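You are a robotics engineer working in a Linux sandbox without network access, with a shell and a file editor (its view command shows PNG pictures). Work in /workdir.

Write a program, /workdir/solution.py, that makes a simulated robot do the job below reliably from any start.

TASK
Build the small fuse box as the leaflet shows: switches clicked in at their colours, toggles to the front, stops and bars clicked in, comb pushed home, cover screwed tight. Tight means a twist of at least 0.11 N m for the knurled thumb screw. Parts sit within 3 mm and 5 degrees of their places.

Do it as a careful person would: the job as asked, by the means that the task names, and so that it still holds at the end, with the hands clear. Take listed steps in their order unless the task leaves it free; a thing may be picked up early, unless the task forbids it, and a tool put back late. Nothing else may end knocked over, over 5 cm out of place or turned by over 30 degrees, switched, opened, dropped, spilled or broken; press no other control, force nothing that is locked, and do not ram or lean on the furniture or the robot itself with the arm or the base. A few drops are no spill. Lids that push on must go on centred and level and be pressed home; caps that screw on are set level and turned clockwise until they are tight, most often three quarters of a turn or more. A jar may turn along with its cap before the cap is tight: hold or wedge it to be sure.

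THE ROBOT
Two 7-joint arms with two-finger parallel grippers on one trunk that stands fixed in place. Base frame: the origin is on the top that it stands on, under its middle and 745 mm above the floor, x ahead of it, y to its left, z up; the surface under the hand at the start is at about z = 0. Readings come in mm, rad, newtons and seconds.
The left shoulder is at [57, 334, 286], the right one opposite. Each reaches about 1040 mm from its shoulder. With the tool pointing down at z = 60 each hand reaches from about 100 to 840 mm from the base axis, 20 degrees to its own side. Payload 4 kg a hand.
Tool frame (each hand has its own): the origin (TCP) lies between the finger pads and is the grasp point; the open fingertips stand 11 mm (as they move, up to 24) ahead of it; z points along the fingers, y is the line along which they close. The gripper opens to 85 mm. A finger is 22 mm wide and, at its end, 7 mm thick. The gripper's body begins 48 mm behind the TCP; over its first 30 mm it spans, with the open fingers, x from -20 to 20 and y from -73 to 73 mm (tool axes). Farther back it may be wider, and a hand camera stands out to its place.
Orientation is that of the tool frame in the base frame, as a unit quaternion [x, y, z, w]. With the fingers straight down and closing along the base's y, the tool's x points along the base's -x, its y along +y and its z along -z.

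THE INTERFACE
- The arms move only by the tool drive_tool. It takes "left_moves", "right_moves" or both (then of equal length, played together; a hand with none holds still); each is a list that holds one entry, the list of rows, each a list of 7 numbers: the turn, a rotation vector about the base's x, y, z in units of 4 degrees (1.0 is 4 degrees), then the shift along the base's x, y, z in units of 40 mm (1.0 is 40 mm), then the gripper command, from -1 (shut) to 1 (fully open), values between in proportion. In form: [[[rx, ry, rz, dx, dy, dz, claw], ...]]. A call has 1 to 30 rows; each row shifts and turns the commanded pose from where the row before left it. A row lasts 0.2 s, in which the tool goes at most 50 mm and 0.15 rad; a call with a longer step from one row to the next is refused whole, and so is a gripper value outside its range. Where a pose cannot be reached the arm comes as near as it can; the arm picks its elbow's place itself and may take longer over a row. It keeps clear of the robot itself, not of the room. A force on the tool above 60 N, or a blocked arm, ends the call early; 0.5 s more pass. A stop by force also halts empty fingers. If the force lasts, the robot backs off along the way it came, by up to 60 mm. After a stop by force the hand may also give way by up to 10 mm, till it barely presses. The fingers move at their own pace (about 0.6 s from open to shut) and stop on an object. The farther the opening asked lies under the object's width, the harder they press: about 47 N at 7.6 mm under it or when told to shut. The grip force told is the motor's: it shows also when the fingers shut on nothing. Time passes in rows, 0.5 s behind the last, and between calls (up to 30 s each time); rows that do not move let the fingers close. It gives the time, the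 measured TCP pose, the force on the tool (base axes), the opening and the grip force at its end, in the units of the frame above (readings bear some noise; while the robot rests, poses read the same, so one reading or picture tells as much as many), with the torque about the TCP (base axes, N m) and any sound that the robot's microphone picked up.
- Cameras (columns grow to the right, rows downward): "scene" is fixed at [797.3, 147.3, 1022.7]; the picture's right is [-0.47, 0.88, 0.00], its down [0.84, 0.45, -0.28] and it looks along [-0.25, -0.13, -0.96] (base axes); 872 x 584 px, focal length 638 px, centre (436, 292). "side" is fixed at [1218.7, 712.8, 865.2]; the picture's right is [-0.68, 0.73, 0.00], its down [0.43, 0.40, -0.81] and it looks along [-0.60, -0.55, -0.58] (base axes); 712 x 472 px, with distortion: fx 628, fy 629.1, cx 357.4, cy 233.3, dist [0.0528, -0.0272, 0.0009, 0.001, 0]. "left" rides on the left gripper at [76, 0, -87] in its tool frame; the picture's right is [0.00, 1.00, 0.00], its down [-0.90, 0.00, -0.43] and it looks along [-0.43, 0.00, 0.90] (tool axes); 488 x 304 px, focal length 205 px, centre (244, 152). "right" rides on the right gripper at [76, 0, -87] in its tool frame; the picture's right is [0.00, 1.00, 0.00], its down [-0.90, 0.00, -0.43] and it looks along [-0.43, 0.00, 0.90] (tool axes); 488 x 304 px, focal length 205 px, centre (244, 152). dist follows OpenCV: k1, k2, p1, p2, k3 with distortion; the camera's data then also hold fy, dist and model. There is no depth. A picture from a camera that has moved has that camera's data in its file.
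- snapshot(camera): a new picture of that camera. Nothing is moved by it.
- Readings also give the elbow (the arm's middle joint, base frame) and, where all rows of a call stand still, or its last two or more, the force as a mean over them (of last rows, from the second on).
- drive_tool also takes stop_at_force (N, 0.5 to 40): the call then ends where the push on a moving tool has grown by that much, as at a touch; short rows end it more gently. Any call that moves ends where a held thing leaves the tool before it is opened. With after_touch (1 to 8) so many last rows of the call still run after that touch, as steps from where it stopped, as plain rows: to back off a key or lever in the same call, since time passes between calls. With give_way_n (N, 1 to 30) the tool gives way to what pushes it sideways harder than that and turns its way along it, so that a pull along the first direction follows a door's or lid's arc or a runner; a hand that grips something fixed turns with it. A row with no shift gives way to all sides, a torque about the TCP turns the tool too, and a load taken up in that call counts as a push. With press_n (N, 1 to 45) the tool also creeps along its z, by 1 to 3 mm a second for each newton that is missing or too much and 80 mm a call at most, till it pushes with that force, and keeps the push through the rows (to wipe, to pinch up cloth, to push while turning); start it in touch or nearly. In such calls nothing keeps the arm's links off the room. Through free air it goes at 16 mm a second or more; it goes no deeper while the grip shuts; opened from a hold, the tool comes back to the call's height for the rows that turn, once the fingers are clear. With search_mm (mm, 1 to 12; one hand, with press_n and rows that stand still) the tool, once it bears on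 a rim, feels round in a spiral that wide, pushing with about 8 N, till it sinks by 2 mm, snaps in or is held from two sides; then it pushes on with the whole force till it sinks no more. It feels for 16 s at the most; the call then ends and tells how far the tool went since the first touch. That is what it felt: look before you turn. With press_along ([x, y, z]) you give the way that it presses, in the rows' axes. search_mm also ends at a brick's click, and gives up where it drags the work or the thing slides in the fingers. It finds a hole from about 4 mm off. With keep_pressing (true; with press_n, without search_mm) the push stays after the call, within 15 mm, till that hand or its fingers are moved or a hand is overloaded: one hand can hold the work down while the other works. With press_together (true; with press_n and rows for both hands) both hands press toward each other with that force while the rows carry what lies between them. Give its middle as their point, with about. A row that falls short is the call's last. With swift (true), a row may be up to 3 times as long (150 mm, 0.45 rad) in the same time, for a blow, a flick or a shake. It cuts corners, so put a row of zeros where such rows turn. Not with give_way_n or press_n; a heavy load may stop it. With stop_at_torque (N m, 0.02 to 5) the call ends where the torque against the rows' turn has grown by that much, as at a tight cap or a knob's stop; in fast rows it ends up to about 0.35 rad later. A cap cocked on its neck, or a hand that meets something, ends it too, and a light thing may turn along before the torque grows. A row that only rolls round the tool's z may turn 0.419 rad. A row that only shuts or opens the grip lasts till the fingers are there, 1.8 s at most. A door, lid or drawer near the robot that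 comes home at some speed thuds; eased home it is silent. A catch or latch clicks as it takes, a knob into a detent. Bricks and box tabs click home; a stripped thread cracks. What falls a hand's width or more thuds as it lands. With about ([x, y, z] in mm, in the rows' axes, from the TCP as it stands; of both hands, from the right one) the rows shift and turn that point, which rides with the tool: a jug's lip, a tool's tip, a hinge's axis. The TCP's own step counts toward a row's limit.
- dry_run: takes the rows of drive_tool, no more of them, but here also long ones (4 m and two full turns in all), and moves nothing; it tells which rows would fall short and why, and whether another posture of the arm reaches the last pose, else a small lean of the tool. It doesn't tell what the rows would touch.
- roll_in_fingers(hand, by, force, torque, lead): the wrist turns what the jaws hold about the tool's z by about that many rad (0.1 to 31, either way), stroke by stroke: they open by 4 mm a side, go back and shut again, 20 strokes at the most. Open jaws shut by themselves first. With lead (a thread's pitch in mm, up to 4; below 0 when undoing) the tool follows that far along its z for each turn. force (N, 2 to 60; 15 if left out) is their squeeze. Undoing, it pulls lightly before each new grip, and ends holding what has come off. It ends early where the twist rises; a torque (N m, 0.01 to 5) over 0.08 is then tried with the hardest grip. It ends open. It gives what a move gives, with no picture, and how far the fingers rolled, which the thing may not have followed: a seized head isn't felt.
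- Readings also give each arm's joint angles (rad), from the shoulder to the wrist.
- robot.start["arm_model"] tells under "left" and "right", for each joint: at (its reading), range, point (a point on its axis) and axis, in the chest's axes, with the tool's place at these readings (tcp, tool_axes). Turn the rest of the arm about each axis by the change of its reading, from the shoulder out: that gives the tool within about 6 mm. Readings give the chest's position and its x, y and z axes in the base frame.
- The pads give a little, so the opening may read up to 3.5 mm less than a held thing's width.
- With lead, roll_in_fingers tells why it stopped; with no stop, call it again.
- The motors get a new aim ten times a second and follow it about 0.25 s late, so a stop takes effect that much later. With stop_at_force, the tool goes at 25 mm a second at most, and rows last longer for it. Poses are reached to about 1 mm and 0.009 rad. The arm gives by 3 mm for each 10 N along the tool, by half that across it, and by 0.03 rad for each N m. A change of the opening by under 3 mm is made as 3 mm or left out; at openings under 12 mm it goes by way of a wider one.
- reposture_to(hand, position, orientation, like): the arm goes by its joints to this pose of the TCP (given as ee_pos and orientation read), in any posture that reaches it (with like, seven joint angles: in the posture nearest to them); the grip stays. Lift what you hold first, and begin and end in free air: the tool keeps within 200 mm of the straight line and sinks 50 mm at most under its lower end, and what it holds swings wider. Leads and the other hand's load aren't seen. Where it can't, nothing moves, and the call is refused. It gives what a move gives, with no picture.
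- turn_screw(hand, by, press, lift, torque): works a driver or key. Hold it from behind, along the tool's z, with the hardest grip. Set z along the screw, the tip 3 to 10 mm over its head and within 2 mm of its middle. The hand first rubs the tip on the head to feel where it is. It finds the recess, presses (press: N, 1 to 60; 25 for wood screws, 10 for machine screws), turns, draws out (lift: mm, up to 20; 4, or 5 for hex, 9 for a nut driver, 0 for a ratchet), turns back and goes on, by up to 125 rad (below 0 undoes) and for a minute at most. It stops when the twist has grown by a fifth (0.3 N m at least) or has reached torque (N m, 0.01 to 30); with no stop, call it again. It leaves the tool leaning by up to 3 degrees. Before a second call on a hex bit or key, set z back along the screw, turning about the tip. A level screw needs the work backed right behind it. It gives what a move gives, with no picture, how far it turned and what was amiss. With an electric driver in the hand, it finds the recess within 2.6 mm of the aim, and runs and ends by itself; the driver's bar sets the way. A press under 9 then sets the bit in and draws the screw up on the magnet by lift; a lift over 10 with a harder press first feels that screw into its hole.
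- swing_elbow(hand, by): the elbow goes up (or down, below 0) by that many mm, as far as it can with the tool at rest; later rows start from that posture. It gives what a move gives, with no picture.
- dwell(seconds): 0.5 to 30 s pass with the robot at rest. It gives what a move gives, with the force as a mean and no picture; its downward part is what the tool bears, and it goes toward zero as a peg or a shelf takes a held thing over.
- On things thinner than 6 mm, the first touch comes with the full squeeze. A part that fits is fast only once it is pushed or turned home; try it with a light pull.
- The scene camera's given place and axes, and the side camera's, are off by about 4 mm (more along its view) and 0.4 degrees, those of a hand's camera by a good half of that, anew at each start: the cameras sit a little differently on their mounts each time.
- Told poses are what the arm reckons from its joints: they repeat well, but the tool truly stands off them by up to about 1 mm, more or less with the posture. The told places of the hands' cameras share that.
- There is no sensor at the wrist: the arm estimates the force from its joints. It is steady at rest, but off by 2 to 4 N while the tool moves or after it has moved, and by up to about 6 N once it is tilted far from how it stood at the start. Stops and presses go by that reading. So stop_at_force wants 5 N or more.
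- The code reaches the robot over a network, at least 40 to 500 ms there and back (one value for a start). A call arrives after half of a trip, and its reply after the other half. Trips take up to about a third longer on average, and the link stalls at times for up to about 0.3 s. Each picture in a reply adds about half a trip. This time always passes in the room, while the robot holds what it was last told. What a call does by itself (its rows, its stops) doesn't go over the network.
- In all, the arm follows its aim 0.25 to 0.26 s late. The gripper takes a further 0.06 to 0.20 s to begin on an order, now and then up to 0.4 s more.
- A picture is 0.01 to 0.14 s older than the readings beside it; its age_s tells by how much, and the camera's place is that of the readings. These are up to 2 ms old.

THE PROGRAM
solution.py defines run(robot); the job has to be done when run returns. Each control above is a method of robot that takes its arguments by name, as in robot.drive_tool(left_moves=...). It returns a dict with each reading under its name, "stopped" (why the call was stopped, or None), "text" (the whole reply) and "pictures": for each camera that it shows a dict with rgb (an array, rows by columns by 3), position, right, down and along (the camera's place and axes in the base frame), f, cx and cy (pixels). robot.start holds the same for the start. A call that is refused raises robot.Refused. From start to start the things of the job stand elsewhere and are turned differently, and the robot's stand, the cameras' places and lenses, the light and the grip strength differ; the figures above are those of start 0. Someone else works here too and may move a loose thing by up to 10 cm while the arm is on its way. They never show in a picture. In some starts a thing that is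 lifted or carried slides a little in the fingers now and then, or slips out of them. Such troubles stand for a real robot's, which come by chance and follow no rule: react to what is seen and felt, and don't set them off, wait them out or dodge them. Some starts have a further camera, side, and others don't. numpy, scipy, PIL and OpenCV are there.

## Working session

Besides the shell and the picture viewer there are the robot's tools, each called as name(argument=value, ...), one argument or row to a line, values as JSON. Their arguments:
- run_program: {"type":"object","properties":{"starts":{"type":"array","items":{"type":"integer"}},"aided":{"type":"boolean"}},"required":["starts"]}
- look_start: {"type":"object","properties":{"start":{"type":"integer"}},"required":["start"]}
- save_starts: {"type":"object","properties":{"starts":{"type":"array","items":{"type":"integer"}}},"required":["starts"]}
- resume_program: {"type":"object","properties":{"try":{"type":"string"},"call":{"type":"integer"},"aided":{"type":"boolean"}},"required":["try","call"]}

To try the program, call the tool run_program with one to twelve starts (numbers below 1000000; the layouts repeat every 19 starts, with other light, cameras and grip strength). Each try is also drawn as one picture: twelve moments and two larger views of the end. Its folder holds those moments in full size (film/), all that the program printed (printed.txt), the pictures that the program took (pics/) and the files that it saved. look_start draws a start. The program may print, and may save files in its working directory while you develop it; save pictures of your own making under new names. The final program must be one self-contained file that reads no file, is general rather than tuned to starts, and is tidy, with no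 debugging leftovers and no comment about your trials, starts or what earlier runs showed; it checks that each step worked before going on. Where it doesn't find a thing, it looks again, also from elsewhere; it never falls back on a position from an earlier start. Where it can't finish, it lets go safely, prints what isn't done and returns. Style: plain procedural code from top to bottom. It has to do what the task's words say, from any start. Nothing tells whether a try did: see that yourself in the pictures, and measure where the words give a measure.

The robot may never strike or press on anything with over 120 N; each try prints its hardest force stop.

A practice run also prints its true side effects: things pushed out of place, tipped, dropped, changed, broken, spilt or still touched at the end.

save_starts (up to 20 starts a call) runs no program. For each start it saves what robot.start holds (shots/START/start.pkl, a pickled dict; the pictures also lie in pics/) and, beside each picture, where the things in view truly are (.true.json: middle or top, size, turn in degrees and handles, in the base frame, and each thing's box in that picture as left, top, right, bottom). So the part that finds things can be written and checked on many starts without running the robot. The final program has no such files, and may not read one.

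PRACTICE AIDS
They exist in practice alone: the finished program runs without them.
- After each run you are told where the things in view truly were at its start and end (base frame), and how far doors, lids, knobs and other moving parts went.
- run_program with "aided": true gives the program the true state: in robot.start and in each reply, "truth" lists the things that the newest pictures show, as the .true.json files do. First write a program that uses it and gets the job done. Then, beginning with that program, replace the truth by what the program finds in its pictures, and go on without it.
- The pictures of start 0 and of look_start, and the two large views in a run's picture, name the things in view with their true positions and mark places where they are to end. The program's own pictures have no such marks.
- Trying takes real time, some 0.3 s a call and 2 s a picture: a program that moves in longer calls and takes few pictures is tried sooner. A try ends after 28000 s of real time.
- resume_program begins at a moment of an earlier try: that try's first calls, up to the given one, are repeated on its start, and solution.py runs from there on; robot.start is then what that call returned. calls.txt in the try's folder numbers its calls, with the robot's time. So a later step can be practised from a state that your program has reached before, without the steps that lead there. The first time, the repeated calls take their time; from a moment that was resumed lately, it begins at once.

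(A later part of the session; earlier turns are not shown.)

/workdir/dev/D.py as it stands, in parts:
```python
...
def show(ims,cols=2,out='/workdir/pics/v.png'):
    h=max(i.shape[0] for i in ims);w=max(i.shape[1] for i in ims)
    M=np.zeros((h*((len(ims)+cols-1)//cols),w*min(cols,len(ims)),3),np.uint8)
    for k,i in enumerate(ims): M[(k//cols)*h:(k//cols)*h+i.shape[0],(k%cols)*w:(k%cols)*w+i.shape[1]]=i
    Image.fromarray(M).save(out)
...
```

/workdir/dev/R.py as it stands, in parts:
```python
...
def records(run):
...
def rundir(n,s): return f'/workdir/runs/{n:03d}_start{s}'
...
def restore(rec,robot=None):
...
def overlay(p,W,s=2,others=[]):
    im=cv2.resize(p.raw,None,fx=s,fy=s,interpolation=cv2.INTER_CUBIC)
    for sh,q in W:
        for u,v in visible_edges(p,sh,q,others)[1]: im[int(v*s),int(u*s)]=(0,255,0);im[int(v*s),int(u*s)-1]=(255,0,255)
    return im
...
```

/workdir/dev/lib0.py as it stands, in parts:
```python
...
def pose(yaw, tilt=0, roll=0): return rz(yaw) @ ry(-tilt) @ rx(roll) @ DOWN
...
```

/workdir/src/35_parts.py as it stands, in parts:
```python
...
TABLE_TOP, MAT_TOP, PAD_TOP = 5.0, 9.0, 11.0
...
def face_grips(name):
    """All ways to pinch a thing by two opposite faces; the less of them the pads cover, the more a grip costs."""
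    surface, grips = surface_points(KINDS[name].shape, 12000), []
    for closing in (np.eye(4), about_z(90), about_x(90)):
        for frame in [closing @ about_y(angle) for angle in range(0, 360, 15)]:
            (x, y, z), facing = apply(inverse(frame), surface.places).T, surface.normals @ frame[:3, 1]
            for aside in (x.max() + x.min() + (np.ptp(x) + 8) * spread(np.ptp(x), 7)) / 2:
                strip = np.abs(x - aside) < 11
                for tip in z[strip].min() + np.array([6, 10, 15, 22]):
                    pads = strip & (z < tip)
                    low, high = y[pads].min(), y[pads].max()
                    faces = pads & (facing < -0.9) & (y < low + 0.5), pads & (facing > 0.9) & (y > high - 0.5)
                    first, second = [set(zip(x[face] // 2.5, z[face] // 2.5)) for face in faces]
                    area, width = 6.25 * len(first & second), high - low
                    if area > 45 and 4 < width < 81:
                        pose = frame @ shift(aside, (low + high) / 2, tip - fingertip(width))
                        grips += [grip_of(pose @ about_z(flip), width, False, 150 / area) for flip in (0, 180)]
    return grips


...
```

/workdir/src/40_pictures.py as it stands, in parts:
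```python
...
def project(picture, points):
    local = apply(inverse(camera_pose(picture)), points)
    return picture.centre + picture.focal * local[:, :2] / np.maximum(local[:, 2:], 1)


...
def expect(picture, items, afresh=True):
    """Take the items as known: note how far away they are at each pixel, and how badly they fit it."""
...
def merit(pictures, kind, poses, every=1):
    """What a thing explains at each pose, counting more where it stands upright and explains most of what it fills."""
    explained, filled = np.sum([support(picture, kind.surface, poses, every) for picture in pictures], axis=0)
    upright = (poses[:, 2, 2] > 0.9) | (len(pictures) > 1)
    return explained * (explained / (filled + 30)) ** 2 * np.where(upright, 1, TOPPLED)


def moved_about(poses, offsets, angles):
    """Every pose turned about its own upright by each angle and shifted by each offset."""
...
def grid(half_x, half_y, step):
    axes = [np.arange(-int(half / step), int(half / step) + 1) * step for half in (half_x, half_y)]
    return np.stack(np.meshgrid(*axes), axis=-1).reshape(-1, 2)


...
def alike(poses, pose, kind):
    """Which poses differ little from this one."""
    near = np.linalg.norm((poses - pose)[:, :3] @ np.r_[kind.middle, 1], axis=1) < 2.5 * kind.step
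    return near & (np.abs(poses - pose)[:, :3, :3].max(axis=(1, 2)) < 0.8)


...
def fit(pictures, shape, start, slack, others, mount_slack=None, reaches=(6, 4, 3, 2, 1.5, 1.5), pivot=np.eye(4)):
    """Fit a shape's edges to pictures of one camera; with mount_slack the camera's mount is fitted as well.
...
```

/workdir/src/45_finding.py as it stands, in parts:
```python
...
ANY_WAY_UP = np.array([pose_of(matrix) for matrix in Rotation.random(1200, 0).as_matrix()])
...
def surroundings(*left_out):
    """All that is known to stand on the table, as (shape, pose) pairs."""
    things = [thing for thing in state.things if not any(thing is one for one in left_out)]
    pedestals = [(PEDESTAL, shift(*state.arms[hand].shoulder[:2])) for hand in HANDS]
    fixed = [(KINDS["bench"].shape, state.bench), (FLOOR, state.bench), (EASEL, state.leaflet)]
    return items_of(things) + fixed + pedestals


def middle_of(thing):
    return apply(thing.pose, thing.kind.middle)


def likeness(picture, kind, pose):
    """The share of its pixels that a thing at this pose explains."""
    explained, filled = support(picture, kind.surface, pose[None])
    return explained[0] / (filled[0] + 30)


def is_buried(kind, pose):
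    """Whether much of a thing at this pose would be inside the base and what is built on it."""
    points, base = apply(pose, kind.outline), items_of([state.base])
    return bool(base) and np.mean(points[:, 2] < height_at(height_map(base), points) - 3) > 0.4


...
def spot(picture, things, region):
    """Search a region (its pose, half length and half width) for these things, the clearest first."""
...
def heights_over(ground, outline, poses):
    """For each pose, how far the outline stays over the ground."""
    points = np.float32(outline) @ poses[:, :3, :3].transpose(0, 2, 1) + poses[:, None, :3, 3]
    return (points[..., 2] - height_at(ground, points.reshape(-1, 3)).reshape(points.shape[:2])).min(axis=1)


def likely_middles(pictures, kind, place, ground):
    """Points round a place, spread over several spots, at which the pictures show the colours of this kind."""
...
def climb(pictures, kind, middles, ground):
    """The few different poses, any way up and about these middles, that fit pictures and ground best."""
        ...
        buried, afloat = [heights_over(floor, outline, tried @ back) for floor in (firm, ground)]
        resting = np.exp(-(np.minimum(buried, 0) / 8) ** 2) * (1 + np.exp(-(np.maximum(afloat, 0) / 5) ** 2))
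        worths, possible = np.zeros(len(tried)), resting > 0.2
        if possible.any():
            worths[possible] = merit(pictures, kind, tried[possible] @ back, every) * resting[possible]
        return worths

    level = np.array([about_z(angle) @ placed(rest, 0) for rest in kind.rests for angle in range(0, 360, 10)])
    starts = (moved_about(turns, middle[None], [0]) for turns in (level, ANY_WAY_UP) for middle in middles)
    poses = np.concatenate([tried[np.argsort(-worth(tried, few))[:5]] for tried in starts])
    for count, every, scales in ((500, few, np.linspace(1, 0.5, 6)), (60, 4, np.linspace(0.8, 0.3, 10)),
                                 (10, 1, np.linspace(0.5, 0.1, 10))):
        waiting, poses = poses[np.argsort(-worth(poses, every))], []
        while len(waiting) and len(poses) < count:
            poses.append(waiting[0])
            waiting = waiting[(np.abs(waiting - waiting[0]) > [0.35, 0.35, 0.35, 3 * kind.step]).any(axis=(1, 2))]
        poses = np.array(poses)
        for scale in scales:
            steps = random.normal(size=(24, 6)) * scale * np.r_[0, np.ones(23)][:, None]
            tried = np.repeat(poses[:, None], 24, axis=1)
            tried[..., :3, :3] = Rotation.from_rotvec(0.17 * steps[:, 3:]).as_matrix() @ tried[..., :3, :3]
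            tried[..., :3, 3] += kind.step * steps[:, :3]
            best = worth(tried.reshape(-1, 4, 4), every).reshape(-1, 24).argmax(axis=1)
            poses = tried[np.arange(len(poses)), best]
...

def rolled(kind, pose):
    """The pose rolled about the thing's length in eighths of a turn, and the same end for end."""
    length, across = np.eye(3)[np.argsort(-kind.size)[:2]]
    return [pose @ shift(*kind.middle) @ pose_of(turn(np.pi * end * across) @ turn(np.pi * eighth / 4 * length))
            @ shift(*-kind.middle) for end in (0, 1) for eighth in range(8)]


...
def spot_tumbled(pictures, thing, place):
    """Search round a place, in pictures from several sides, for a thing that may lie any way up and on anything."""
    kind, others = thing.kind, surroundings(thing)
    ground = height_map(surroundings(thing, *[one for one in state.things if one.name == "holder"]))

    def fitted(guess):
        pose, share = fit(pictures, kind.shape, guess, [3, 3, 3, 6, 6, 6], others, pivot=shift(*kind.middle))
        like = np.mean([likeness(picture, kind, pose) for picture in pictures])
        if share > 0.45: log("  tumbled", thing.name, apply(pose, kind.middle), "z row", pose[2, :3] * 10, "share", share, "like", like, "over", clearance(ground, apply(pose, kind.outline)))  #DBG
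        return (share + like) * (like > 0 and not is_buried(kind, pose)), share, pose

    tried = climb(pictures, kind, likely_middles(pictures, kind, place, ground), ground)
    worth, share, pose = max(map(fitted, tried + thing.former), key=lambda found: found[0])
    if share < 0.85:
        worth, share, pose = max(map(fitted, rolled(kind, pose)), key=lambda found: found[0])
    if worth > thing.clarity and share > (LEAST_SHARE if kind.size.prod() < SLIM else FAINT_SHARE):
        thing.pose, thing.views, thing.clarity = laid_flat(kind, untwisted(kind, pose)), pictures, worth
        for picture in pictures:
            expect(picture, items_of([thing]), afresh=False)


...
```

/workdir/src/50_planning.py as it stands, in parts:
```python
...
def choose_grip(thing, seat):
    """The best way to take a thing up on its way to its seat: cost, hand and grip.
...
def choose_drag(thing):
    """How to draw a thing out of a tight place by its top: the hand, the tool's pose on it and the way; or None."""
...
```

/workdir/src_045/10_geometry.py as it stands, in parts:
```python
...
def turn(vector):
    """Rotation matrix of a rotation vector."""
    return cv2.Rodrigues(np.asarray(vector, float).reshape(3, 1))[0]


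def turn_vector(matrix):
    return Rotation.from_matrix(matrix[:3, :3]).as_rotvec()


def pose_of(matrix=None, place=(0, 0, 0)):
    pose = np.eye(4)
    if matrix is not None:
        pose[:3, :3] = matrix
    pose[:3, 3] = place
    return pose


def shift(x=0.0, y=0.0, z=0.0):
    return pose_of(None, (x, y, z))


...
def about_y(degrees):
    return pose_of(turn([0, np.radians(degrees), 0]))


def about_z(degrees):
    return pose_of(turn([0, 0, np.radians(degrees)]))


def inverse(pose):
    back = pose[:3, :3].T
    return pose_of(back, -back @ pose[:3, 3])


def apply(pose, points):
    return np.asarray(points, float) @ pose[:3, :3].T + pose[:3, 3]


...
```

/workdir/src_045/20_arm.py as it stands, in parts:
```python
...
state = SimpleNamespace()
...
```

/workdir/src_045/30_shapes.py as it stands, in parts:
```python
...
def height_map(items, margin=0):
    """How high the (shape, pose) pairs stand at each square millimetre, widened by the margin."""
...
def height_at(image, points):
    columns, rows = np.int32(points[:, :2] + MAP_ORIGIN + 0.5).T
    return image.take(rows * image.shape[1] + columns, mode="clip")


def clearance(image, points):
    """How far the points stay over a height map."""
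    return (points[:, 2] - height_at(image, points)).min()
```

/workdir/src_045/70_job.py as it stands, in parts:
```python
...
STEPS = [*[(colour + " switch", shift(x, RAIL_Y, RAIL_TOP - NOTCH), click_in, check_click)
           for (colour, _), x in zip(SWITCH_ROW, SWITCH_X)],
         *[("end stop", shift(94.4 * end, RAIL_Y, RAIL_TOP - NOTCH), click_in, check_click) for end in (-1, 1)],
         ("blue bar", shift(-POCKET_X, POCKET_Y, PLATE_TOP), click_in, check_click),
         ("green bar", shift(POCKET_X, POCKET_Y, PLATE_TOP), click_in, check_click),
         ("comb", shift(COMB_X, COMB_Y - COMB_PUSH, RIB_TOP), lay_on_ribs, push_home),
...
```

View /workdir/pics/v.png

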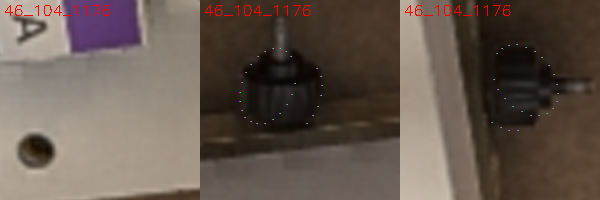

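```bash
cd /workdir/dev && cat > t49.py <<'E'
from R import *
import L,time
recs=records(rundir(46,104))
for call in (1177,1187,1200,1215):
    r=[r for r in recs if r['call']>=call][0]
    restore(r)
    ts=[t for t in state.things if t.name=='screw']
    for t in ts:
        if t.pose is None and t.former: t.pose=t.former[0]
        if t.pose is None: continue
        t.failed=[]
        print(r['call'],(inverse(state.base.pose)@t.pose)[:3,2],apply(inverse(state.base.pose),middle_of(t)))
        t0=time.process_time()
        c,h,g=choose_grip(t,STEPS[-1][1]);print('  ',c,h,g and (g.width,g.cost,(inverse(state.base.pose)@t.pose@g.pose)[:3,2:].T),time.process_time()-t0)
        d=choose_drag(t);print('   drag',d and (d[0],d[1][:3,2],d[2]))
E
python t49.py; sed -i 's/if area > 45 and/if area > 20 and/' ../src/35_parts.py; python t49.py
```

```text
1180 [0.4  0.76 0.52] [133.31  11.9    5.22]
  face grips 820 0 inf
   inf left (22, 0.0, array([[ -0.46,  -0.87,  -0.19],
       [146.05,  35.83,  11.81]])) 1.9515468990000002
   drag None
1189 [0.37 0.77 0.52] [133.43  11.68   4.74]
  face grips 820 0 inf
   inf left (22, 0.0, array([[ -0.43,  -0.88,  -0.2 ],
       [145.17,  36.07,  11.51]])) 1.7625898919999998
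   drag None
1202 [-0. -0.  1.] [134.28  17.19  10.44]
  face grips 820 0 inf
   inf left (22, 0.0, array([[  0.23,   0.25,  -0.94],
       [128.56,  11.07,  37.05]])) 1.8619690239999995
   drag None
1216 [0.39 0.73 0.55] [134.96  10.66   5.04]
  face grips 820 0 inf
   inf left (22, 0.0, array([[ -0.46,  -0.86,  -0.23],
       [147.61,  34.28,  12.8 ]])) 1.8090650740000012
   drag None
1180 [0.4  0.76 0.52] [133.31  11.9    5.22]
  face grips 1458 0 inf
   inf left (22, 0.0, array([[ -0.46,  -0.87,  -0.19],
       [146.05,  35.83,  11.81]])) 2.016371104
   drag None
1189 [0.37 0.77 0.52] [133.43  11.68   4.74]
  face grips 1458 0 inf
   inf left (22, 0.0, array([[ -0.43,  -0.88,  -0.2 ],
       [145.17,  36.07,  11.51]])) 1.7605830120000001
   drag None
1202 [-0. -0.  1.] [134.28  17.19  10.44]
  face grips 1458 0 inf
   inf left (22, 0.0, array([[  0.23,   0.25,  -0.94],
       [128.56,  11.07,  37.05]])) 1.8554363870000001
   drag None
1216 [0.39 0.73 0.55] [134.96  10.66   5.04]
  face grips 1458 0 inf
   inf left (22, 0.0, array([[ -0.46,  -0.86,  -0.23],
       [147.61,  34.28,  12.8 ]])) 1.8231278180000006
   drag None
```

```bash
cd /workdir/dev && cat > t50.py <<'E'
from R import *
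import L,time
name,place,rs=pickle.load(open('cases/46_104_1176.pkl','rb'));ps=[restore(r) for r in rs]
t=[t for t in state.things if t.name==name and t.pose is None][0];kind=t.kind
for p in ps: expect(p,surroundings())
others=surroundings(t);ims=[]
best=None
for x in (140,143,146):
  for y in (8,12,16):
    g=state.base.pose@shift(x,y,-2+10.4)@about_y(-90)@shift(*-kind.middle)
    pose,share=fit(ps,kind.shape,g,[3,3,3,6,6,6],others,pivot=shift(*kind.middle))
    like=np.mean([likeness(p,kind,pose) for p in ps])
    print(apply(inverse(state.base.pose)@pose,kind.middle),(inverse(state.base.pose)@pose)[:3,2],round(share,2),round(like,2),merit(ps,kind,pose[None]))
    if best is None or share>best[0]: best=share,pose
spot_tumbled(ps,t,place);print(merit(ps,kind,t.pose[None]))
for q in (best[1],t.pose):
  for p in ps[1:]:
    S=8;im=overlay(p,[(kind.shape,q)],S,others);u,v=(project(p,apply(best[1],kind.middle)[None])[0].clip(0,p.size)*S).astype(int)
    ims.append((255*(np.pad(im,((150,150),(150,150),(0,0)))[v:v+300,u:u+300]/255.)**0.6).astype(np.uint8))
show(ims,4)
E
python t50.py
```

```text
[139.16   8.65   8.81] [-1.    0.01 -0.  ] 0.24 0.06 [0.91]
[138.09  13.01   8.19] [-1.   -0.02 -0.01] 0.33 0.11 [6.78]
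[142.41  16.87   7.79] [-1.   -0.02 -0.02] 0.48 0.14 [16.47]
[142.21   7.75   8.08] [-1.   -0.01  0.  ] 0.26 0.04 [0.25]
[142.54  14.74   8.2 ] [-1.    0.   -0.02] 0.42 0.14 [14.]
[145.6   17.25   8.08] [-1.    0.06  0.  ] 0.79 0.15 [19.8]
[145.34   9.38   8.69] [-1.    0.   -0.01] 0.19 0.08 [2.17]
[145.55  15.82   8.55] [-0.99  0.1   0.01] 0.69 0.16 [22.38]
[145.77  17.36   8.42] [-1.    0.05 -0.  ] 0.79 0.15 [19.64]
  tumbled screw [603.5,88.2,18.5] z row [-2.1,-8.4,4.9] share 0.54 like 0.17 over -74.03
  tumbled screw [605.1,88.7,18.8] z row [-0.6,8.8,4.7] share 0.47 like 0.17 over -17.46
  tumbled screw [603.4,87.9,17.1] z row [-5.3,-7.,4.8] share 0.49 like 0.18 over -75.56
  tumbled screw [606.8,88.8,18.4] z row [7.5,4.3,5.] share 0.49 like 0.09 over -12.60
  tumbled screw [601.6,97.9,28.9] z row [-6.3,-6.,-5.] share 0.49 like 0.16 over -60.27
  tumbled screw [608.3,90.1,19.9] z row [6.8,-5.2,5.2] share 0.49 like 0.10 over -10.85
  tumbled screw [602.6,99.7,30.8] z row [-2.5,-8.3,-5.1] share 0.51 like 0.09 over -58.91
  tumbled screw [605.2,96.8,30.5] z row [2.2,-8.7,-4.4] share 0.46 like 0.17 over -54.51
  tumbled screw [603.,87.6,17.3] z row [-2.2,-8.5,4.7] share 0.53 like 0.18 over -75.38
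  tumbled screw [603.1,87.6,17.5] z row [-7.5,-4.5,4.8] share 0.51 like 0.17 over -75.21
  tumbled screw [603.1,87.7,17.5] z row [-8.5,2.2,4.7] share 0.49 like 0.18 over -75.24
  tumbled screw [603.1,87.6,17.5] z row [-4.5,7.5,4.8] share 0.47 like 0.18 over -75.25
  tumbled screw [603.,87.6,17.4] z row [2.2,8.5,4.8] share 0.51 like 0.17 over -75.34
  tumbled screw [603.,87.7,17.4] z row [7.6,4.5,4.8] share 0.57 like 0.18 over -75.39
  tumbled screw [603.,87.7,17.4] z row [8.5,-2.2,4.8] share 0.51 like 0.17 over -75.38
  tumbled screw [603.,87.7,17.4] z row [4.5,-7.6,4.8] share 0.51 like 0.18 over -75.33
  tumbled screw [602.7,91.,18.4] z row [-2.1,8.4,-5.] share 0.51 like 0.09 over -78.74
  tumbled screw [602.4,90.9,18.1] z row [4.5,7.4,-5.] share 0.53 like 0.09 over -80.20
  tumbled screw [602.7,90.9,18.5] z row [-8.4,-2.1,-5.1] share 0.49 like 0.08 over -79.52
  tumbled screw [602.6,90.9,18.2] z row [-7.4,4.4,-5.] share 0.50 like 0.09 over -79.36
[0.]
```

View /workdir/pics/v.png

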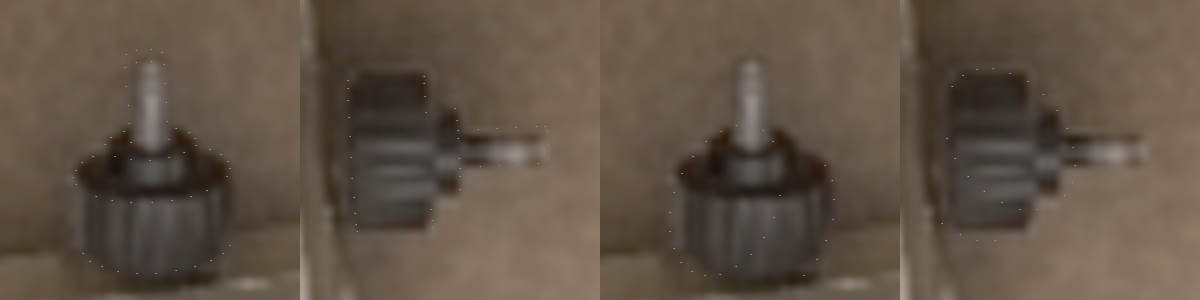

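```bash
cd /workdir/dev && sed -i 's/if area > 20 and/if area > 45 and/' ../src/35_parts.py && python - <<'E'
p='../src/45_finding.py';s=open(p).read()
s=s.replace('''    starts = (moved_about(turns, middle[None], [0]) for turns in (level, ANY_WAY_UP) for middle in middles)
''','''    starts = (moved_about(turns, middle[None], [0]) for turns in (level, ANY_WAY_UP) for middle in middles)
    apart = [*[2 if kind.period < 90 else 0.35] * 2, 0.35, 3 * kind.step]
''')
s=s.replace("(np.abs(waiting - waiting[0]) > [0.35, 0.35, 0.35, 3 * kind.step])","(np.abs(waiting - waiting[0]) > apart)")
open(p,'w').write(s)
E
cat >> t50.py <<'E'
ground = height_map(surroundings(t, *[one for one in state.things if one.name == "holder"]))
t.pose=None
for p in ps: expect(p,surroundings())
M=likely_middles(ps,kind,place,ground);true=apply(best[1],kind.middle)
print('nearest middle',np.sort(np.linalg.norm(M-true,axis=1))[:3])
for q in climb(ps,kind,M,ground): print(apply(inverse(state.base.pose)@q,kind.middle),(inverse(state.base.pose)@q)[:3,2],merit(ps,kind,q[None]),clearance(ground,apply(q,kind.outline)))
E
python t50.py | tail -n +10 | cut -c1-130
```

```text
  tumbled screw [605.2,96.8,30.5] z row [2.2,-8.7,-4.4] share 0.46 like 0.17 over -54.51
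  tumbled screw [598.3,96.9,21.9] z row [-8.3,3.1,4.7] share 0.61 like 0.17 over -14.52
  tumbled screw [604.7,103.,30.3] z row [5.6,6.6,-4.9] share 0.49 like 0.16 over -4.12
  tumbled screw [603.6,91.5,27.7] z row [-4.5,-2.1,-8.7] share 0.48 like 0.16 over -12.01
  tumbled screw [597.4,98.,29.3] z row [-6.,-6.1,-5.2] share 0.50 like 0.10 over -7.46
  tumbled screw [598.2,97.1,21.7] z row [-8.3,3.2,4.6] share 0.57 like 0.17 over -14.67
  tumbled screw [598.1,96.7,21.9] z row [-3.6,8.1,4.6] share 0.53 like 0.16 over -14.46
  tumbled screw [598.1,96.8,21.8] z row [3.1,8.3,4.6] share 0.54 like 0.17 over -14.55
  tumbled screw [598.2,97.1,21.8] z row [8.1,3.6,4.6] share 0.55 like 0.16 over -14.52
  tumbled screw [598.2,96.9,21.6] z row [8.3,-3.2,4.6] share 0.55 like 0.16 over -14.71
  tumbled screw [598.2,97.,21.6] z row [3.6,-8.1,4.6] share 0.56 like 0.17 over -14.79
  tumbled screw [598.1,97.1,21.7] z row [-3.2,-8.3,4.7] share 0.58 like 0.16 over -14.71
  tumbled screw [598.2,97.,21.7] z row [-8.1,-3.6,4.6] share 0.58 like 0.16 over -14.59
  tumbled screw [600.,97.5,21.6] z row [-7.9,3.5,-5.1] share 0.45 like -0.00 over -73.17
  tumbled screw [600.1,97.6,22.] z row [3.6,7.9,-5.] share 0.45 like 0.04 over -73.75
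  tumbled screw [600.,97.8,21.2] z row [7.9,-3.6,-4.9] share 0.45 like 0.04 over -73.37
[-0.]
nearest middle [3.33 3.55 4.47]
[136.51  13.57   8.4 ] [0.62 0.62 0.48] [41.66] -16.383584964780983
[140.78  18.34  20.11] [-0.87 -0.11 -0.47] [39.19] -53.83018600291082
[136.96  21.97  10.8 ] [ 0.57 -0.66  0.49] [37.74] -13.538065737041048
[144.49  22.52  18.65] [-0.55 -0.67 -0.5 ] [32.05] -4.345752057051193
[132.96  14.63  23.21] [0.47 0.73 0.5 ] [29.08] -56.800306330871535
[141.15  13.88  21.88] [-0.58  0.65 -0.49] [27.48] -6.9951135709175745
[141.18  22.2   14.58] [-0.21 -0.84 -0.5 ] [32.08] -11.747001510126605
[132.86  24.06  22.81] [ 0.68 -0.56  0.48] [27.46] -58.11090088445897
[136.78  15.25  16.1 ] [ 0.43  0.25 -0.87] [28.58] -8.068793915619096
[137.48  23.69  17.75] [ 0.42 -0.76 -0.5 ] [30.34] -5.552611667078132
```

```bash
cd /workdir/dev && cat > t51.py <<'E'
from R import *
import L,time
name,place,rs=pickle.load(open('cases/46_104_1176.pkl','rb'));ps=[restore(r) for r in rs]
t=[t for t in state.things if t.name==name and t.pose is None][0];kind=t.kind
for p in ps:
    t.pose=None;expect(p,surroundings())
    spot(p,[t],(shift(*place),60,60))
    if t.pose is not None: print(apply(inverse(state.base.pose),middle_of(t)),(inverse(state.base.pose)@t.pose)[:3,2])
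t.pose=None
for p in ps: expect(p,surroundings())
ground = height_map(surroundings(t, *[one for one in state.things if one.name == "holder"]))
M=likely_middles(ps,kind,place,ground)
level = np.array([about_z(angle) @ rest for rest in kind.rests for angle in range(0, 360, 10)])
t0=time.process_time()
spots=np.unique((M[:,:2]/2).round()*2,axis=0);spots=np.c_[spots,height_at(ground,spots)];print(len(spots))
poses=moved_about(level,spots,[0])@np.float32(shift(*-kind.middle))
firm=cv2.erode(ground, np.ones((5, 5), np.uint8))
poses=poses[heights_over(firm,kind.outline[::3],poses)>-2.5]
m=merit(ps,kind,poses,4);poses=poses[np.argsort(-m)]
for i in range(8):
    q=poses[0].astype(float);poses=poses[~alike(poses,poses[0],kind)]
    f,share=fit(ps,kind.shape,q,[3,3,3,6,6,6],surroundings(t),pivot=shift(*kind.middle))
    print(apply(inverse(state.base.pose)@q,kind.middle),(inverse(state.base.pose)@q)[:3,2],merit(ps,kind,q[None]),share)
print(time.process_time()-t0)
E
python t51.py | cut -c1-130
```

```text
  rests [0 0 1]:0.00/0.14 [0 1 0]:0.00/0.12
  spot left screw [599.,107.8,22.] 4.96 up 1.00 share 0.00 like 0.14
  rests [0 0 1]:0.00/0.14 [0 1 0]:0.00/0.12
  spot left screw [599.,107.8,22.] 4.96 up 1.00 share 0.00 like 0.14
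  rests [0 0 1]:0.00/0.14 [0 1 0]:0.00/0.12
  spot left screw [599.,107.8,22.] 4.96 up 1.00 share 0.00 like 0.14
  rests [0 0 1]:0.00/0.14 [0 1 0]:0.00/0.12
  spot left screw [599.,107.8,22.] 4.96 up 1.00 share 0.00 like 0.14
  rests [0 0 1]:0.00/0.14 [0 1 0]:0.00/0.12
  spot left screw [599.,107.8,22.] 4.96 up 1.00 share 0.00 like 0.14
  rests [0 0 1]:0.33/0.05 [0 1 0]:0.53/0.81 [ 0  0 -1]:0.59/0.89
  spot left screw [596.1,89.3,22.] 12.00 up -1.00 share 0.59 like 0.24
  rests [0 1 0]:0.56/0.81 [0 0 1]:0.47/0.12 [ 0  0 -1]:0.50/0.70
  spot left screw [606.5,87.8,19.4] -169.60 up 0.00 share 0.56 like 0.27
[135.18  10.9    7.79] [0.54 0.84 0.  ]
115
[142.04  10.19   7.79] [-0.29  0.96  0.  ] [19.04] 0.36363636363636365
[140.43  17.21  10.41] [ 0.  0. -1.] [12.73] 0.35802469135802467
[140.43  17.21  10.41] [ 0.  0. -1.] [13.84] 0.35
[143.18  20.13   7.81] [-0.4  -0.92 -0.  ] [14.21] 0.33663366336633666
[134.62  22.72   7.82] [ 0.45 -0.89 -0.  ] [20.71] 0.4878048780487805
[137.52  19.96  10.41] [-0. -0.  1.] [9.12] 0.5
[140.43  17.21  10.41] [-0. -0.  1.] [11.21] 0.46875
[144.79  13.1    7.8 ] [-1.    0.06  0.  ] [15.78] 0.776595744680851
0.4785643660000005
```

```bash
cd /workdir/dev && python - <<'E'
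p='../src/45_finding.py';s=open(p).read()
s=s.replace('''def rolled(kind, pose):''','''def level_guesses(pictures, kind, middles, ground):
    """The best few different poses in which a thing would rest level about these middles."""
    places, found = np.unique(2 * np.round(middles[:, :2] / 2), axis=0), []
    spots = np.c_[places, np.maximum(height_at(ground, places), TABLE_TOP)]
    poses = moved_about(kind.rests, spots, np.arange(0, 360, 10)) @ np.float32(shift(*-kind.middle))
    poses = poses[np.argsort(-merit(pictures, kind, poses, len(kind.surface.areas) // 100))[:4000]]
    poses = poses[heights_over(cv2.erode(ground, np.ones((5, 5), np.uint8)), kind.outline[::3], poses) > -2.5]
    while len(poses) and len(found) < 12:
        found.append(pose_of(turn(turn_vector(poses[0])), poses[0, :3, 3]))
        poses = poses[~alike(poses, poses[0], kind)]
    return found


def rolled(kind, pose):''')
s=s.replace('''    tried = climb(pictures, kind, likely_middles(pictures, kind, place, ground), ground)
    worth, share, pose = max(map(fitted, tried + thing.former), key=lambda found: found[0])
''','''    middles = likely_middles(pictures, kind, place, ground)
    tried = climb(pictures, kind, middles, ground) + level_guesses(pictures, kind, middles, ground) + thing.former
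    worth, share, pose = max(map(fitted, tried), key=lambda found: found[0])
''')
s=s.replace('''    return near & (np.abs(poses - pose)[:, :3, :3].max(axis=(1, 2)) < 0.8)''','''XX''') if False else s
open(p,'w').write(s)
p='../src/40_pictures.py';s=open(p).read()
s=s.replace('''    return near & (np.abs(poses - pose)[:, :3, :3].max(axis=(1, 2)) < 0.8)''','''    return near & (np.abs(poses - pose)[:, :3, 2 * (kind.period < 90):3].max(axis=(1, 2)) < 0.8)''')
open(p,'w').write(s)
E
ls cases | sed 's/_.*//' | sort | uniq -c | tr '\n' ' '; (python t40.py v1 2 3 > /tmp/a.txt 2>&1 &  python t40.py v2 4 > /tmp/b.txt 2>&1; wait); cat /tmp/a.txt /tmp/b.txt | cut -c1-100
```

```text
     19 24       3 27       1 31       3 34       1 36      26 37       4 46 24_0_452 blue bar [474. 181.  20.] [-0. -0.  1.] 0.84 best 0.85   5s
24_0_670 screw [ 594. -239.   19.] [ 0. -1.  0.] 0.79 best 0.80   5s
24_0_685 screw [ 561. -285.   22.] [-0. -0.  1.] 0.97 best 0.81  BETTER 4s
24_0_704 screw [ 561. -285.   22.] [0. 0. 1.] 0.97 best 0.78  BETTER 5s
24_10_674 screw [729. 195.  19.] [ 0. -1. -0.] 0.86 best 0.88   5s
24_10_689 screw [729. 195.  19.] [-0. -1. -0.] 0.90 best 0.91   5s
24_10_717 screw [729. 195.  19.] [ 0. -1.  0.] 0.86 best 0.87   5s
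24_11_612 screw [ 561. -181.   22.] [-0.  0.  1.] 0.97 best 0.83  BETTER 4s
24_11_630 screw [ 562. -181.   22.] [-0.  0.  1.] 0.96 best 0.77  BETTER 5s
24_1_716 screw [ 561. -285.   22.] [ 0. -0.  1.] 0.95 best 0.96   5s
24_1_770 screw [ 411. -372.   22.] [-0.  0. -1.] 0.98 best 0.97   4s
24_1_782 screw [ 411. -373.   22.] [-0. -0. -1.] 0.94 best 0.94   4s
24_1_801 screw [ 411. -372.   22.] [-0. -0. -1.] 0.92 best 0.93   4s
24_2_634 cover [ 646. -238.   43.] [0. 0. 1.] 0.94 best 0.93   24s
24_2_692 screw [700. -49.  22.] [0. 0. 1.] 0.96 best 0.99   4s
24_2_740 screw [278. 220.  22.] [-0.  0. -1.] 0.81 best 0.81   5s
24_2_756 screw [278. 220.  22.] [-0.  0. -1.] 0.82 best 0.83   3s
24_8_595 screw [ 560. -130.   22.] [-0.  0.  1.] 0.97 best 0.83  BETTER 4s
24_8_611 screw [ 559. -130.   22.] [0. 0. 1.] 0.97 best 0.78  BETTER 4s
27_8_646 screw - 0.00 best 0.00   6s
27_8_866 screw - 0.00 best 0.00   6s
27_8_885 screw - 0.00 best 0.00   5s
31_2_1173 screw [577. -33.  93.] [ 0. -1.  0.] 0.82 best 0.82   6s
34_41_658 cover [ 278. -166.   43.] [ 0. -0.  1.] 0.96 best 0.96   22s
34_42_1533 screw [ 526. -339.   19.] [-0. -1.  0.] 0.83 best 0.83   5s
34_42_539 green ba [528. 177.  20.] [0. 0. 1.] 0.78 best 0.78   6s
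36_41_629 comb [536.  29.  59.] [-0.1 -0.   1. ] 0.88 best 0.88   7s
37_58_194 yellow s [ 302. -179.   18.] [1. 0. 0.] 0.91 best 0.92   9s
37_58_213 yellow s [ 302. -179.   18.] [ 1.  0. -0.] 0.88 best 0.89   8s
37_58_249 yellow s [468. 115.  46.] [-0.  0.  1.] 0.89 best 0.89   6s
37_59_251 yellow s [503.  52.  74.] [-0.   0.1  1. ] 0.74 best 0.73   11s
37_59_306 yellow s [503.  52.  74.] [-0.   0.1  1. ] 0.78 best 0.79   11s
37_62_675 cover [449. -68.  91.] [0.4 0.  0.9] 0.74 best 0.75   42s
37_62_692 screw [ 444. -209.   22.] [ 0. -0.  1.] 0.80 best 0.68  BETTER 4s
37_62_739 cover [540. -19.  81.] [-0.   0.4  0.9] 0.84 best 0.84   34s
37_64_377 purple s [ 439. -122.   34.] [ 0.9  0.4 -0. ] 0.86 best 0.86   8s
37_64_397 purple s [ 439. -122.   34.] [ 0.9  0.4 -0. ] 0.85 best 0.86   7s
37_64_72 red swit [ 540. -161.   75.] [ 0.2 -0.1  1. ] 0.73 best 0.72   21s
37_65_109 dark swi [534. -48.  42.] [ 0.9 -0.3 -0. ] 0.85 best 0.85   11s
37_65_436 purple s [408. -53.  48.] [-0.   0.7 -0.7] 0.77 best 0.77   10s
37_65_448 purple s [407. -53.  47.] [ 0.   0.7 -0.7] 0.83 best 0.83   12s
37_65_467 purple s [407. -53.  48.] [ 0.   0.7 -0.7] 0.86 best 0.86   8s
37_67_195 yellow s [535. -54.  81.] [ 0.  -0.1  1. ] 0.73 best 0.73   13s
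37_67_376 yellow s - 0.00 best 0.00   7s
37_67_476 yellow s [535. -53.  72.] [-0. -0.  1.] 0.70 best 0.54  BETTER 11s
37_67_492 yellow s - 0.00 best 0.00   9s
37_69_443 end stop [196. -17.   9.] [-1. -0.  0.] 0.44 best 0.44   4s
37_69_460 end stop [196. -17.   9.] [-1. -0.  0.] 0.54 best 0.54   4s
37_69_542 end stop [742. 597.  54.] [-0.9 -0.2 -0.3] 0.56 best 0.00  BETTER 4s
37_69_562 end stop - 0.00 best 0.00   4s
37_72_515 green ba [384. -22.  42.] [-0.   0.8 -0.6] 0.80 best 0.81   8s
37_72_528 green ba [383. -22.  42.] [-0.   0.8 -0.6] 0.80 best 0.80   8s
37_72_547 green ba [383. -23.  40.] [ 0.  -0.1 -1. ] 0.74 best 0.74   8s
46_104_1176 screw [598.  97.  22.] [ 0.  -0.9  0.5] 0.56 best 0.49  BETTER 4s
46_107_1001 end stop [277.  14.  11.] [-1.  -0.3  0. ] 0.87 best 0.87   5s
46_110_191 dark swi - 0.00 best 0.00   28s
46_110_221 dark swi - 0.00 best 0.00   17s
```

```bash
cd /workdir/dev && cat > t51.py <<'E'
from R import *
import L,time
name,place,rs=pickle.load(open('cases/46_104_1176.pkl','rb'));ps=[restore(r) for r in rs]
t=[t for t in state.things if t.name==name and t.pose is None][0];kind=t.kind
for p in ps: expect(p,surroundings())
ground = height_map(surroundings(t, *[one for one in state.things if one.name == "holder"]))
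M=likely_middles(ps,kind,place,ground)
print(np.percentile(apply(inverse(state.base.pose),M),[0,10,50,90,100],axis=0))
for q in level_guesses(ps,kind,M,ground):
    f,share=fit(ps,kind.shape,q,[3,3,3,6,6,6],surroundings(t),pivot=shift(*kind.middle))
    print(apply(inverse(state.base.pose)@q,kind.middle),(inverse(state.base.pose)@q)[:3,2],merit(ps,kind,q[None]),share)
E
python t51.py | cut -c1-130; python t40.py v 37_69_542 37_69_562 46_110_191
```

```text
[[ 73.89  -5.74   7.76]
 [ 92.97   6.17   7.89]
 [122.23  23.59  30.31]
 [134.77  48.49  87.66]
 [144.41  67.58 100.91]]
[144.79  13.1    7.8 ] [-0.6  0.8  0. ] [17.43] 0.41836734693877553
[137.52  19.97   7.81] [ 0.73 -0.69 -0.  ] [17.4] 0.5633802816901409
[139.29   7.28   7.78] [-0.12  0.99  0.  ] [15.8] 0.45714285714285713
[140.27  22.87   7.82] [-0.23 -0.97 -0.  ] [15.75] 0.4090909090909091
[140.43  17.21  10.41] [ 0.  0. -1.] [11.22] 0.34146341463414637
[143.18  20.13   7.81] [-0.96 -0.29 -0.  ] [13.34] 0.46
[140.43  17.21  10.41] [-0. -0.  1.] [11.14] 0.46153846153846156
[142.04  10.19   7.79] [-1.    0.06  0.  ] [2.95] 0.25882352941176473
[140.43  17.22   7.81] [0.89 0.45 0.  ] [5.6] 0.34146341463414637
[130.1   32.44  26.95] [ 0.45 -0.89 -0.  ] [4.56] 0.40594059405940597
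[139.29   7.28  10.38] [ 0.  0. -1.] [0.87] 0.234375
[139.29   7.28   7.78] [0.8 0.6 0. ] [2.94] 0.26436781609195403
37_69_542 end stop [742. 597.  54.] [-0.9 -0.2 -0.3] 0.56 best 0.56   4s
37_69_562 end stop - 0.00 best 0.00   3s
46_110_191 dark swi - 0.00 best 0.00   27s
```

View /workdir/pics/v.png

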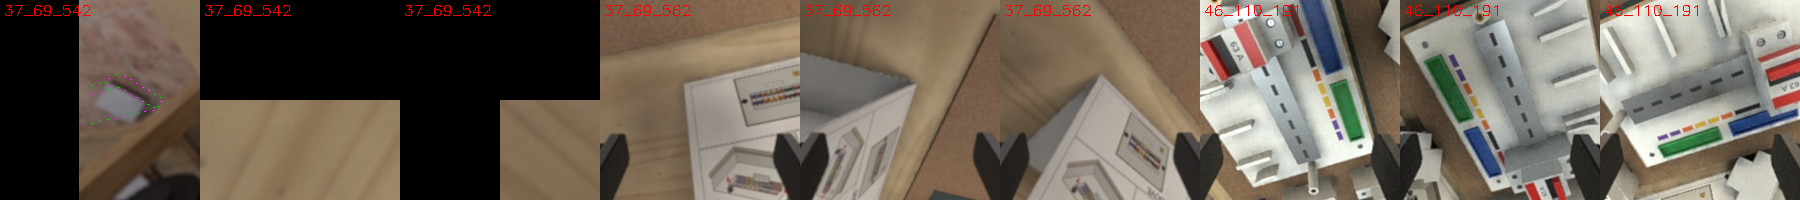

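```bash
cd /workdir/dev && python - <<'E'
p='../src/45_finding.py';s=open(p).read()
a=s.index('def level_guesses');b=s.index('def rolled')
s=s[:a]+'''def level_guesses(pictures, kind, middle, ground):
    """The best few different poses in which a thing would rest level near this middle."""
    places, found = grid(15, 15, kind.step) + middle[:2], []
    spots = np.c_[places, np.maximum(height_at(ground, places), TABLE_TOP)]
    poses = moved_about(kind.rests, spots, np.arange(0, 360, 10)) @ np.float32(shift(*-kind.middle))
    poses = poses[heights_over(cv2.erode(ground, np.ones((5, 5), np.uint8)), kind.outline[::5], poses) > -2.5]
    poses = poses[np.argsort(-merit(pictures, kind, poses, len(kind.surface.areas) // 100))]
    while len(poses) and len(found) < 12:
        found.append(pose_of(turn(turn_vector(poses[0])), poses[0, :3, 3]))
        poses = poses[~alike(poses, poses[0], kind)]
    return found


'''+s[b:]
s=s.replace('''    middles = likely_middles(pictures, kind, place, ground)
    tried = climb(pictures, kind, middles, ground) + level_guesses(pictures, kind, middles, ground) + thing.former
    worth, share, pose = max(map(fitted, tried), key=lambda found: found[0])
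    if share < 0.85:
        worth, share, pose = max(map(fitted, rolled(kind, pose)), key=lambda found: found[0])
''','''    tried = climb(pictures, kind, likely_middles(pictures, kind, place, ground), ground)
    worth, share, pose = max(map(fitted, tried + thing.former), key=lambda found: found[0])
    if share < 0.85:
        tried = rolled(kind, pose) + level_guesses(pictures, kind, apply(pose, kind.middle), ground)
        worth, share, pose = max(map(fitted, tried), key=lambda found: found[0])
''')
s=s.replace('''        return (share + like) * (like > 0 and not is_buried(kind, pose)), share, pose
''','''        rests = clearance(ground, apply(pose, kind.outline)) < 20 and not is_buried(kind, pose)
        return (share + like) * (like > 0 and rests), share, pose
''')
open(p,'w').write(s)
E
(python t40.py v1 2 31 34 36 > /tmp/a.txt 2>&1 &  python t40.py v2 37 4 > /tmp/b.txt 2>&1; wait); cat /tmp/a.txt /tmp/b.txt | grep -E "WORSE|BETTER| - |46_|Error|line" | cut -c1-100
```

```text
27_8_646 screw - 0.00 best 0.00   6s
27_8_866 screw - 0.00 best 0.00   6s
27_8_885 screw - 0.00 best 0.00   5s
37_67_376 yellow s - 0.00 best 0.00   8s
37_67_476 yellow s [ 511. -112.   50.] [-1.  -0.1 -0. ] 0.54 best 0.70 WORSE  10s
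37_67_492 yellow s - 0.00 best 0.00   9s
37_69_542 end stop - 0.00 best 0.56 WORSE  3s
37_69_562 end stop - 0.00 best 0.00   3s
46_104_1176 screw [598.  97.  22.] [ 0.  -0.9  0.5] 0.56 best 0.56   4s
46_107_1001 end stop [277.  14.  11.] [-1.  -0.3  0. ] 0.87 best 0.87   4s
46_110_191 dark swi - 0.00 best 0.00   20s
46_110_221 dark swi - 0.00 best 0.00   16s
```

```bash
cd /workdir/dev && sed -i 's/for q in level_guesses(ps,kind,M,ground):/for q in level_guesses(ps,kind,np.array([598,97,22.]),ground):/; /np.percentile/d' t51.py && python t51.py | cut -c1-130; sed -n '/^def level_guesses/,/^def rolled/p;/^def spot_tumbled/,/^def locate/p' ../src/45_finding.py | cut -c1-130
```

```text
[144.02  15.2    7.8 ] [-1.    0.06  0.  ] [19.48] 0.7526881720430108
[137.48  21.38   7.82] [ 0.6 -0.8 -0. ] [20.4] 0.5
[146.2   13.14   7.8 ] [-0.6  0.8  0. ] [15.92] 0.32673267326732675
[137.72  12.9    7.8 ] [0.69 0.73 0.  ] [17.93] 0.5131578947368421
[139.66  19.31  10.41] [ 0.  0. -1.] [11.64] 0.4375
[143.78  23.68   7.82] [-0.8 -0.6 -0. ] [10.5] 0.39814814814814814
[137.6   17.13  10.41] [-0. -0.  1.] [11.28] 0.40625
[129.24  12.61  26.9 ] [0.4  0.92 0.  ] [9.7] 0.27058823529411763
[139.9   10.83  10.39] [ 0.  0. -1.] [7.45] 0.26436781609195403
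[146.08  17.37  10.41] [-0. -0.  1.] [5.51] 0.5303030303030303
[129.    21.1   26.92] [0.4  0.92 0.  ] [4.59] 0.36486486486486486
[143.67  27.92   7.83] [-0.06 -1.   -0.  ] [6.5] 0.30851063829787234
def level_guesses(pictures, kind, middle, ground):
    """The best few different poses in which a thing would rest level near this middle."""
    places, found = grid(15, 15, kind.step) + middle[:2], []
    spots = np.c_[places, np.maximum(height_at(ground, places), TABLE_TOP)]
    poses = moved_about(kind.rests, spots, np.arange(0, 360, 10)) @ np.float32(shift(*-kind.middle))
    poses = poses[heights_over(cv2.erode(ground, np.ones((5, 5), np.uint8)), kind.outline[::5], poses) > -2.5]
    poses = poses[np.argsort(-merit(pictures, kind, poses, len(kind.surface.areas) // 100))]
    while len(poses) and len(found) < 12:
        found.append(pose_of(turn(turn_vector(poses[0])), poses[0, :3, 3]))
        poses = poses[~alike(poses, poses[0], kind)]
    return found


def rolled(kind, pose):
def spot_tumbled(pictures, thing, place):
    """Search round a place, in pictures from several sides, for a thing that may lie any way up and on anything."""
    kind, others = thing.kind, surroundings(thing)
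    ground = height_map(surroundings(thing, *[one for one in state.things if one.name == "holder"]))

    def fitted(guess):
        pose, share = fit(pictures, kind.shape, guess, [3, 3, 3, 6, 6, 6], others, pivot=shift(*kind.middle))
        like = np.mean([likeness(picture, kind, pose) for picture in pictures])
        if share > 0.45: log("  tumbled", thing.name, apply(pose, kind.middle), "z row", pose[2, :3] * 10, "share", share, "like",
        rests = clearance(ground, apply(pose, kind.outline)) < 20 and not is_buried(kind, pose)
        return (share + like) * (like > 0 and rests), share, pose

    tried = climb(pictures, kind, likely_middles(pictures, kind, place, ground), ground)
    worth, share, pose = max(map(fitted, tried + thing.former), key=lambda found: found[0])
    if share < 0.85:
        tried = rolled(kind, pose) + level_guesses(pictures, kind, apply(pose, kind.middle), ground)
        worth, share, pose = max(map(fitted, tried), key=lambda found: found[0])
    if worth > thing.clarity and share > (LEAST_SHARE if kind.size.prod() < SLIM else FAINT_SHARE):
        thing.pose, thing.views, thing.clarity = laid_flat(kind, untwisted(kind, pose)), pictures, worth
        for picture in pictures:
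            expect(picture, items_of([thing]), afresh=False)


def locate(hand, thing):
```

```bash
cd /workdir/dev && cat > t52.py <<'E'
from R import *
import L,time
name,place,rs=pickle.load(open(f'cases/{sys.argv[1]}.pkl','rb'));ps=[restore(r) for r in rs]
t=[t for t in state.things if t.name==name and t.pose is None][0];kind=t.kind;t.former=[]
for p in ps: expect(p,surroundings())
old=L.level_guesses
def lg(pictures,kind,middle,ground):
    print('middle',middle);out=old(pictures,kind,middle,ground)
    for q in out: print('   g',apply(q,kind.middle),q[:3,2])
    return out
L.level_guesses=lg
spot_tumbled(ps,t,place)
E
python t52.py 46_104_1176 | cut -c1-110 | grep -A40 ^middle
```

```text
middle [598.3   96.93  21.87]
   g [610.3   96.93  19.4 ] [-0.98 -0.17 -0.  ]
   g [601.3   96.93  19.4 ] [ 0.98 -0.17 -0.  ]
   g [607.3   90.93  19.4 ] [0. 1. 0.]
   g [607.3   99.93  19.4 ] [-0.17 -0.98  0.  ]
   g [607.3   93.93  22.  ] [ 0.  0. -1.]
   g [601.3   84.93  38.51] [-0.34  0.94  0.  ]
   g [604.3   93.93  22.  ] [0. 0. 1.]
   g [610.3   99.93  22.  ] [0. 0. 1.]
   g [601.3  105.93  19.4 ] [ 0. -1.  0.]
   g [592.3   93.93  38.51] [ 0.87 -0.5   0.  ]
   g [595.3   90.93  38.51] [-0.34  0.94  0.  ]
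   g [601.3   99.93  22.  ] [ 0. -0. -1.]
  tumbled screw [598.2,97.1,21.7] z row [-8.3,3.2,4.6] share 0.57 like 0.17 over -14.67
  tumbled screw [598.1,96.7,21.9] z row [-3.6,8.1,4.6] share 0.53 like 0.16 over -14.46
  tumbled screw [598.1,96.8,21.8] z row [3.1,8.3,4.6] share 0.54 like 0.17 over -14.55
  tumbled screw [598.2,97.1,21.8] z row [8.1,3.6,4.6] share 0.55 like 0.16 over -14.52
  tumbled screw [598.2,96.9,21.6] z row [8.3,-3.2,4.6] share 0.55 like 0.16 over -14.71
  tumbled screw [598.2,97.,21.6] z row [3.6,-8.1,4.6] share 0.56 like 0.17 over -14.79
  tumbled screw [598.1,97.1,21.7] z row [-3.2,-8.3,4.7] share 0.58 like 0.16 over -14.71
  tumbled screw [598.2,97.,21.7] z row [-8.1,-3.6,4.6] share 0.58 like 0.16 over -14.59
  tumbled screw [600.,97.5,21.6] z row [-7.9,3.5,-5.1] share 0.45 like -0.00 over -73.17
  tumbled screw [600.1,97.6,22.] z row [3.6,7.9,-5.] share 0.45 like 0.04 over -73.75
  tumbled screw [600.,97.8,21.2] z row [7.9,-3.6,-4.9] share 0.45 like 0.04 over -73.37
  tumbled screw [598.4,96.9,19.5] z row [-0.,10.,0.3] share 0.48 like 0.16 over -12.80
  tumbled screw [605.8,88.3,19.1] z row [0.,10.,-0.1] share 0.49 like 0.16 over -67.39
  tumbled screw [607.1,96.8,23.6] z row [-0.7,0.3,10.] share 0.47 like 0.12 over 1.44
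```

```bash
cd /workdir/dev && python - <<'E'
p='../src/45_finding.py';s=open(p).read()
s=s.replace('''    while len(poses) and len(found) < 12:
        found.append(pose_of(turn(turn_vector(poses[0])), poses[0, :3, 3]))
        poses = poses[~alike(poses, poses[0], kind)]
    return found
''','''    while len(poses) and len(found) < (12 if kind.big else 40):
        group = alike(poses, poses[0], kind)
        found += [pose_of(turn(turn_vector(pose)), pose[:3, 3]) for pose in poses[group][:12:3]]
        poses = poses[~group]
    return found
''')
open(p,'w').write(s)
E
(python t40.py v1 2 31 34 36 46 > /tmp/a.txt 2>&1 &  python t40.py v2 37 > /tmp/b.txt 2>&1; wait); cat /tmp/a.txt /tmp/b.txt | grep -E "WORSE|BETTER| - |46_|Error|line" | cut -c1-100; cat /tmp/a.txt /tmp/b.txt | awk '{print $NF}' | sort -n | tail -5 | tr '\n' ' '
```

```text
27_8_646 screw - 0.00 best 0.00   9s
27_8_866 screw - 0.00 best 0.00   9s
27_8_885 screw - 0.00 best 0.00   6s
46_104_1176 screw [598.  97.  22.] [ 0.  -0.9  0.5] 0.56 best 0.56   6s
46_107_1001 end stop [277.  14.  11.] [-1.  -0.3  0. ] 0.87 best 0.87   3s
46_110_191 dark swi - 0.00 best 0.00   20s
46_110_221 dark swi - 0.00 best 0.00   15s
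37_67_376 yellow s - 0.00 best 0.00   10s
37_67_476 yellow s [ 511. -112.   50.] [-1.  -0.1 -0. ] 0.54 best 0.70 WORSE  15s
37_67_492 yellow s - 0.00 best 0.00   13s
37_69_542 end stop - 0.00 best 0.56 WORSE  5s
37_69_562 end stop - 0.00 best 0.00   5s
19s 20s 40s 41s 52s 
```

```bash
cd /workdir/dev && sed -i "s/    for q in out: print('   g',apply(q,kind.middle),q\[:3,2\])/    for q in out[:8]:\n        f,sh=fit(ps,kind.shape,q,[3,3,3,6,6,6],surroundings(t),pivot=shift(*kind.middle));print('   g',apply(inverse(state.base.pose)@q,kind.middle),q[:3,2],merit(ps,kind,q[None]),apply(inverse(state.base.pose)@f,kind.middle),sh)/" t52.py && python t52.py 46_104_1176 | cut -c1-130 | grep -A8 ^middle
```

```text
middle [598.3   96.93  21.87]
   g [144.19  14.94   7.8 ] [-0.98 -0.17 -0.  ] [20.19] [143.09  12.93   7.71] 0.37894736842105264
   g [142.13  12.76   7.8 ] [-0.94  0.34  0.  ] [17.32] [140.84  10.96   7.74] 0.39325842696629215
   g [146.37  12.88   7.8 ] [-1.  0.  0.] [16.44] [143.16  12.16   7.9 ] 0.4
   g [144.07  19.18   7.81] [-0.34 -0.94  0.  ] [17.34] [143.74  21.84   7.57] 0.4215686274509804
   g [137.65  21.12   7.82] [ 0.98 -0.17 -0.  ] [18.92] [135.47  23.11   7.96] 0.4819277108433735
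   g [139.71  23.3    7.82] [ 0.87 -0.5   0.  ] [18.26] [138.22  24.35   8.15] 0.45454545454545453
   g [139.71  23.3    7.82] [ 0.94 -0.34 -0.  ] [15.75] [138.07  23.87   7.18] 0.3465346534653465
   g [141.89  21.24   7.82] [ 0.64 -0.77 -0.  ] [14.24] [141.07  20.87   8.08] 0.3404255319148936
```

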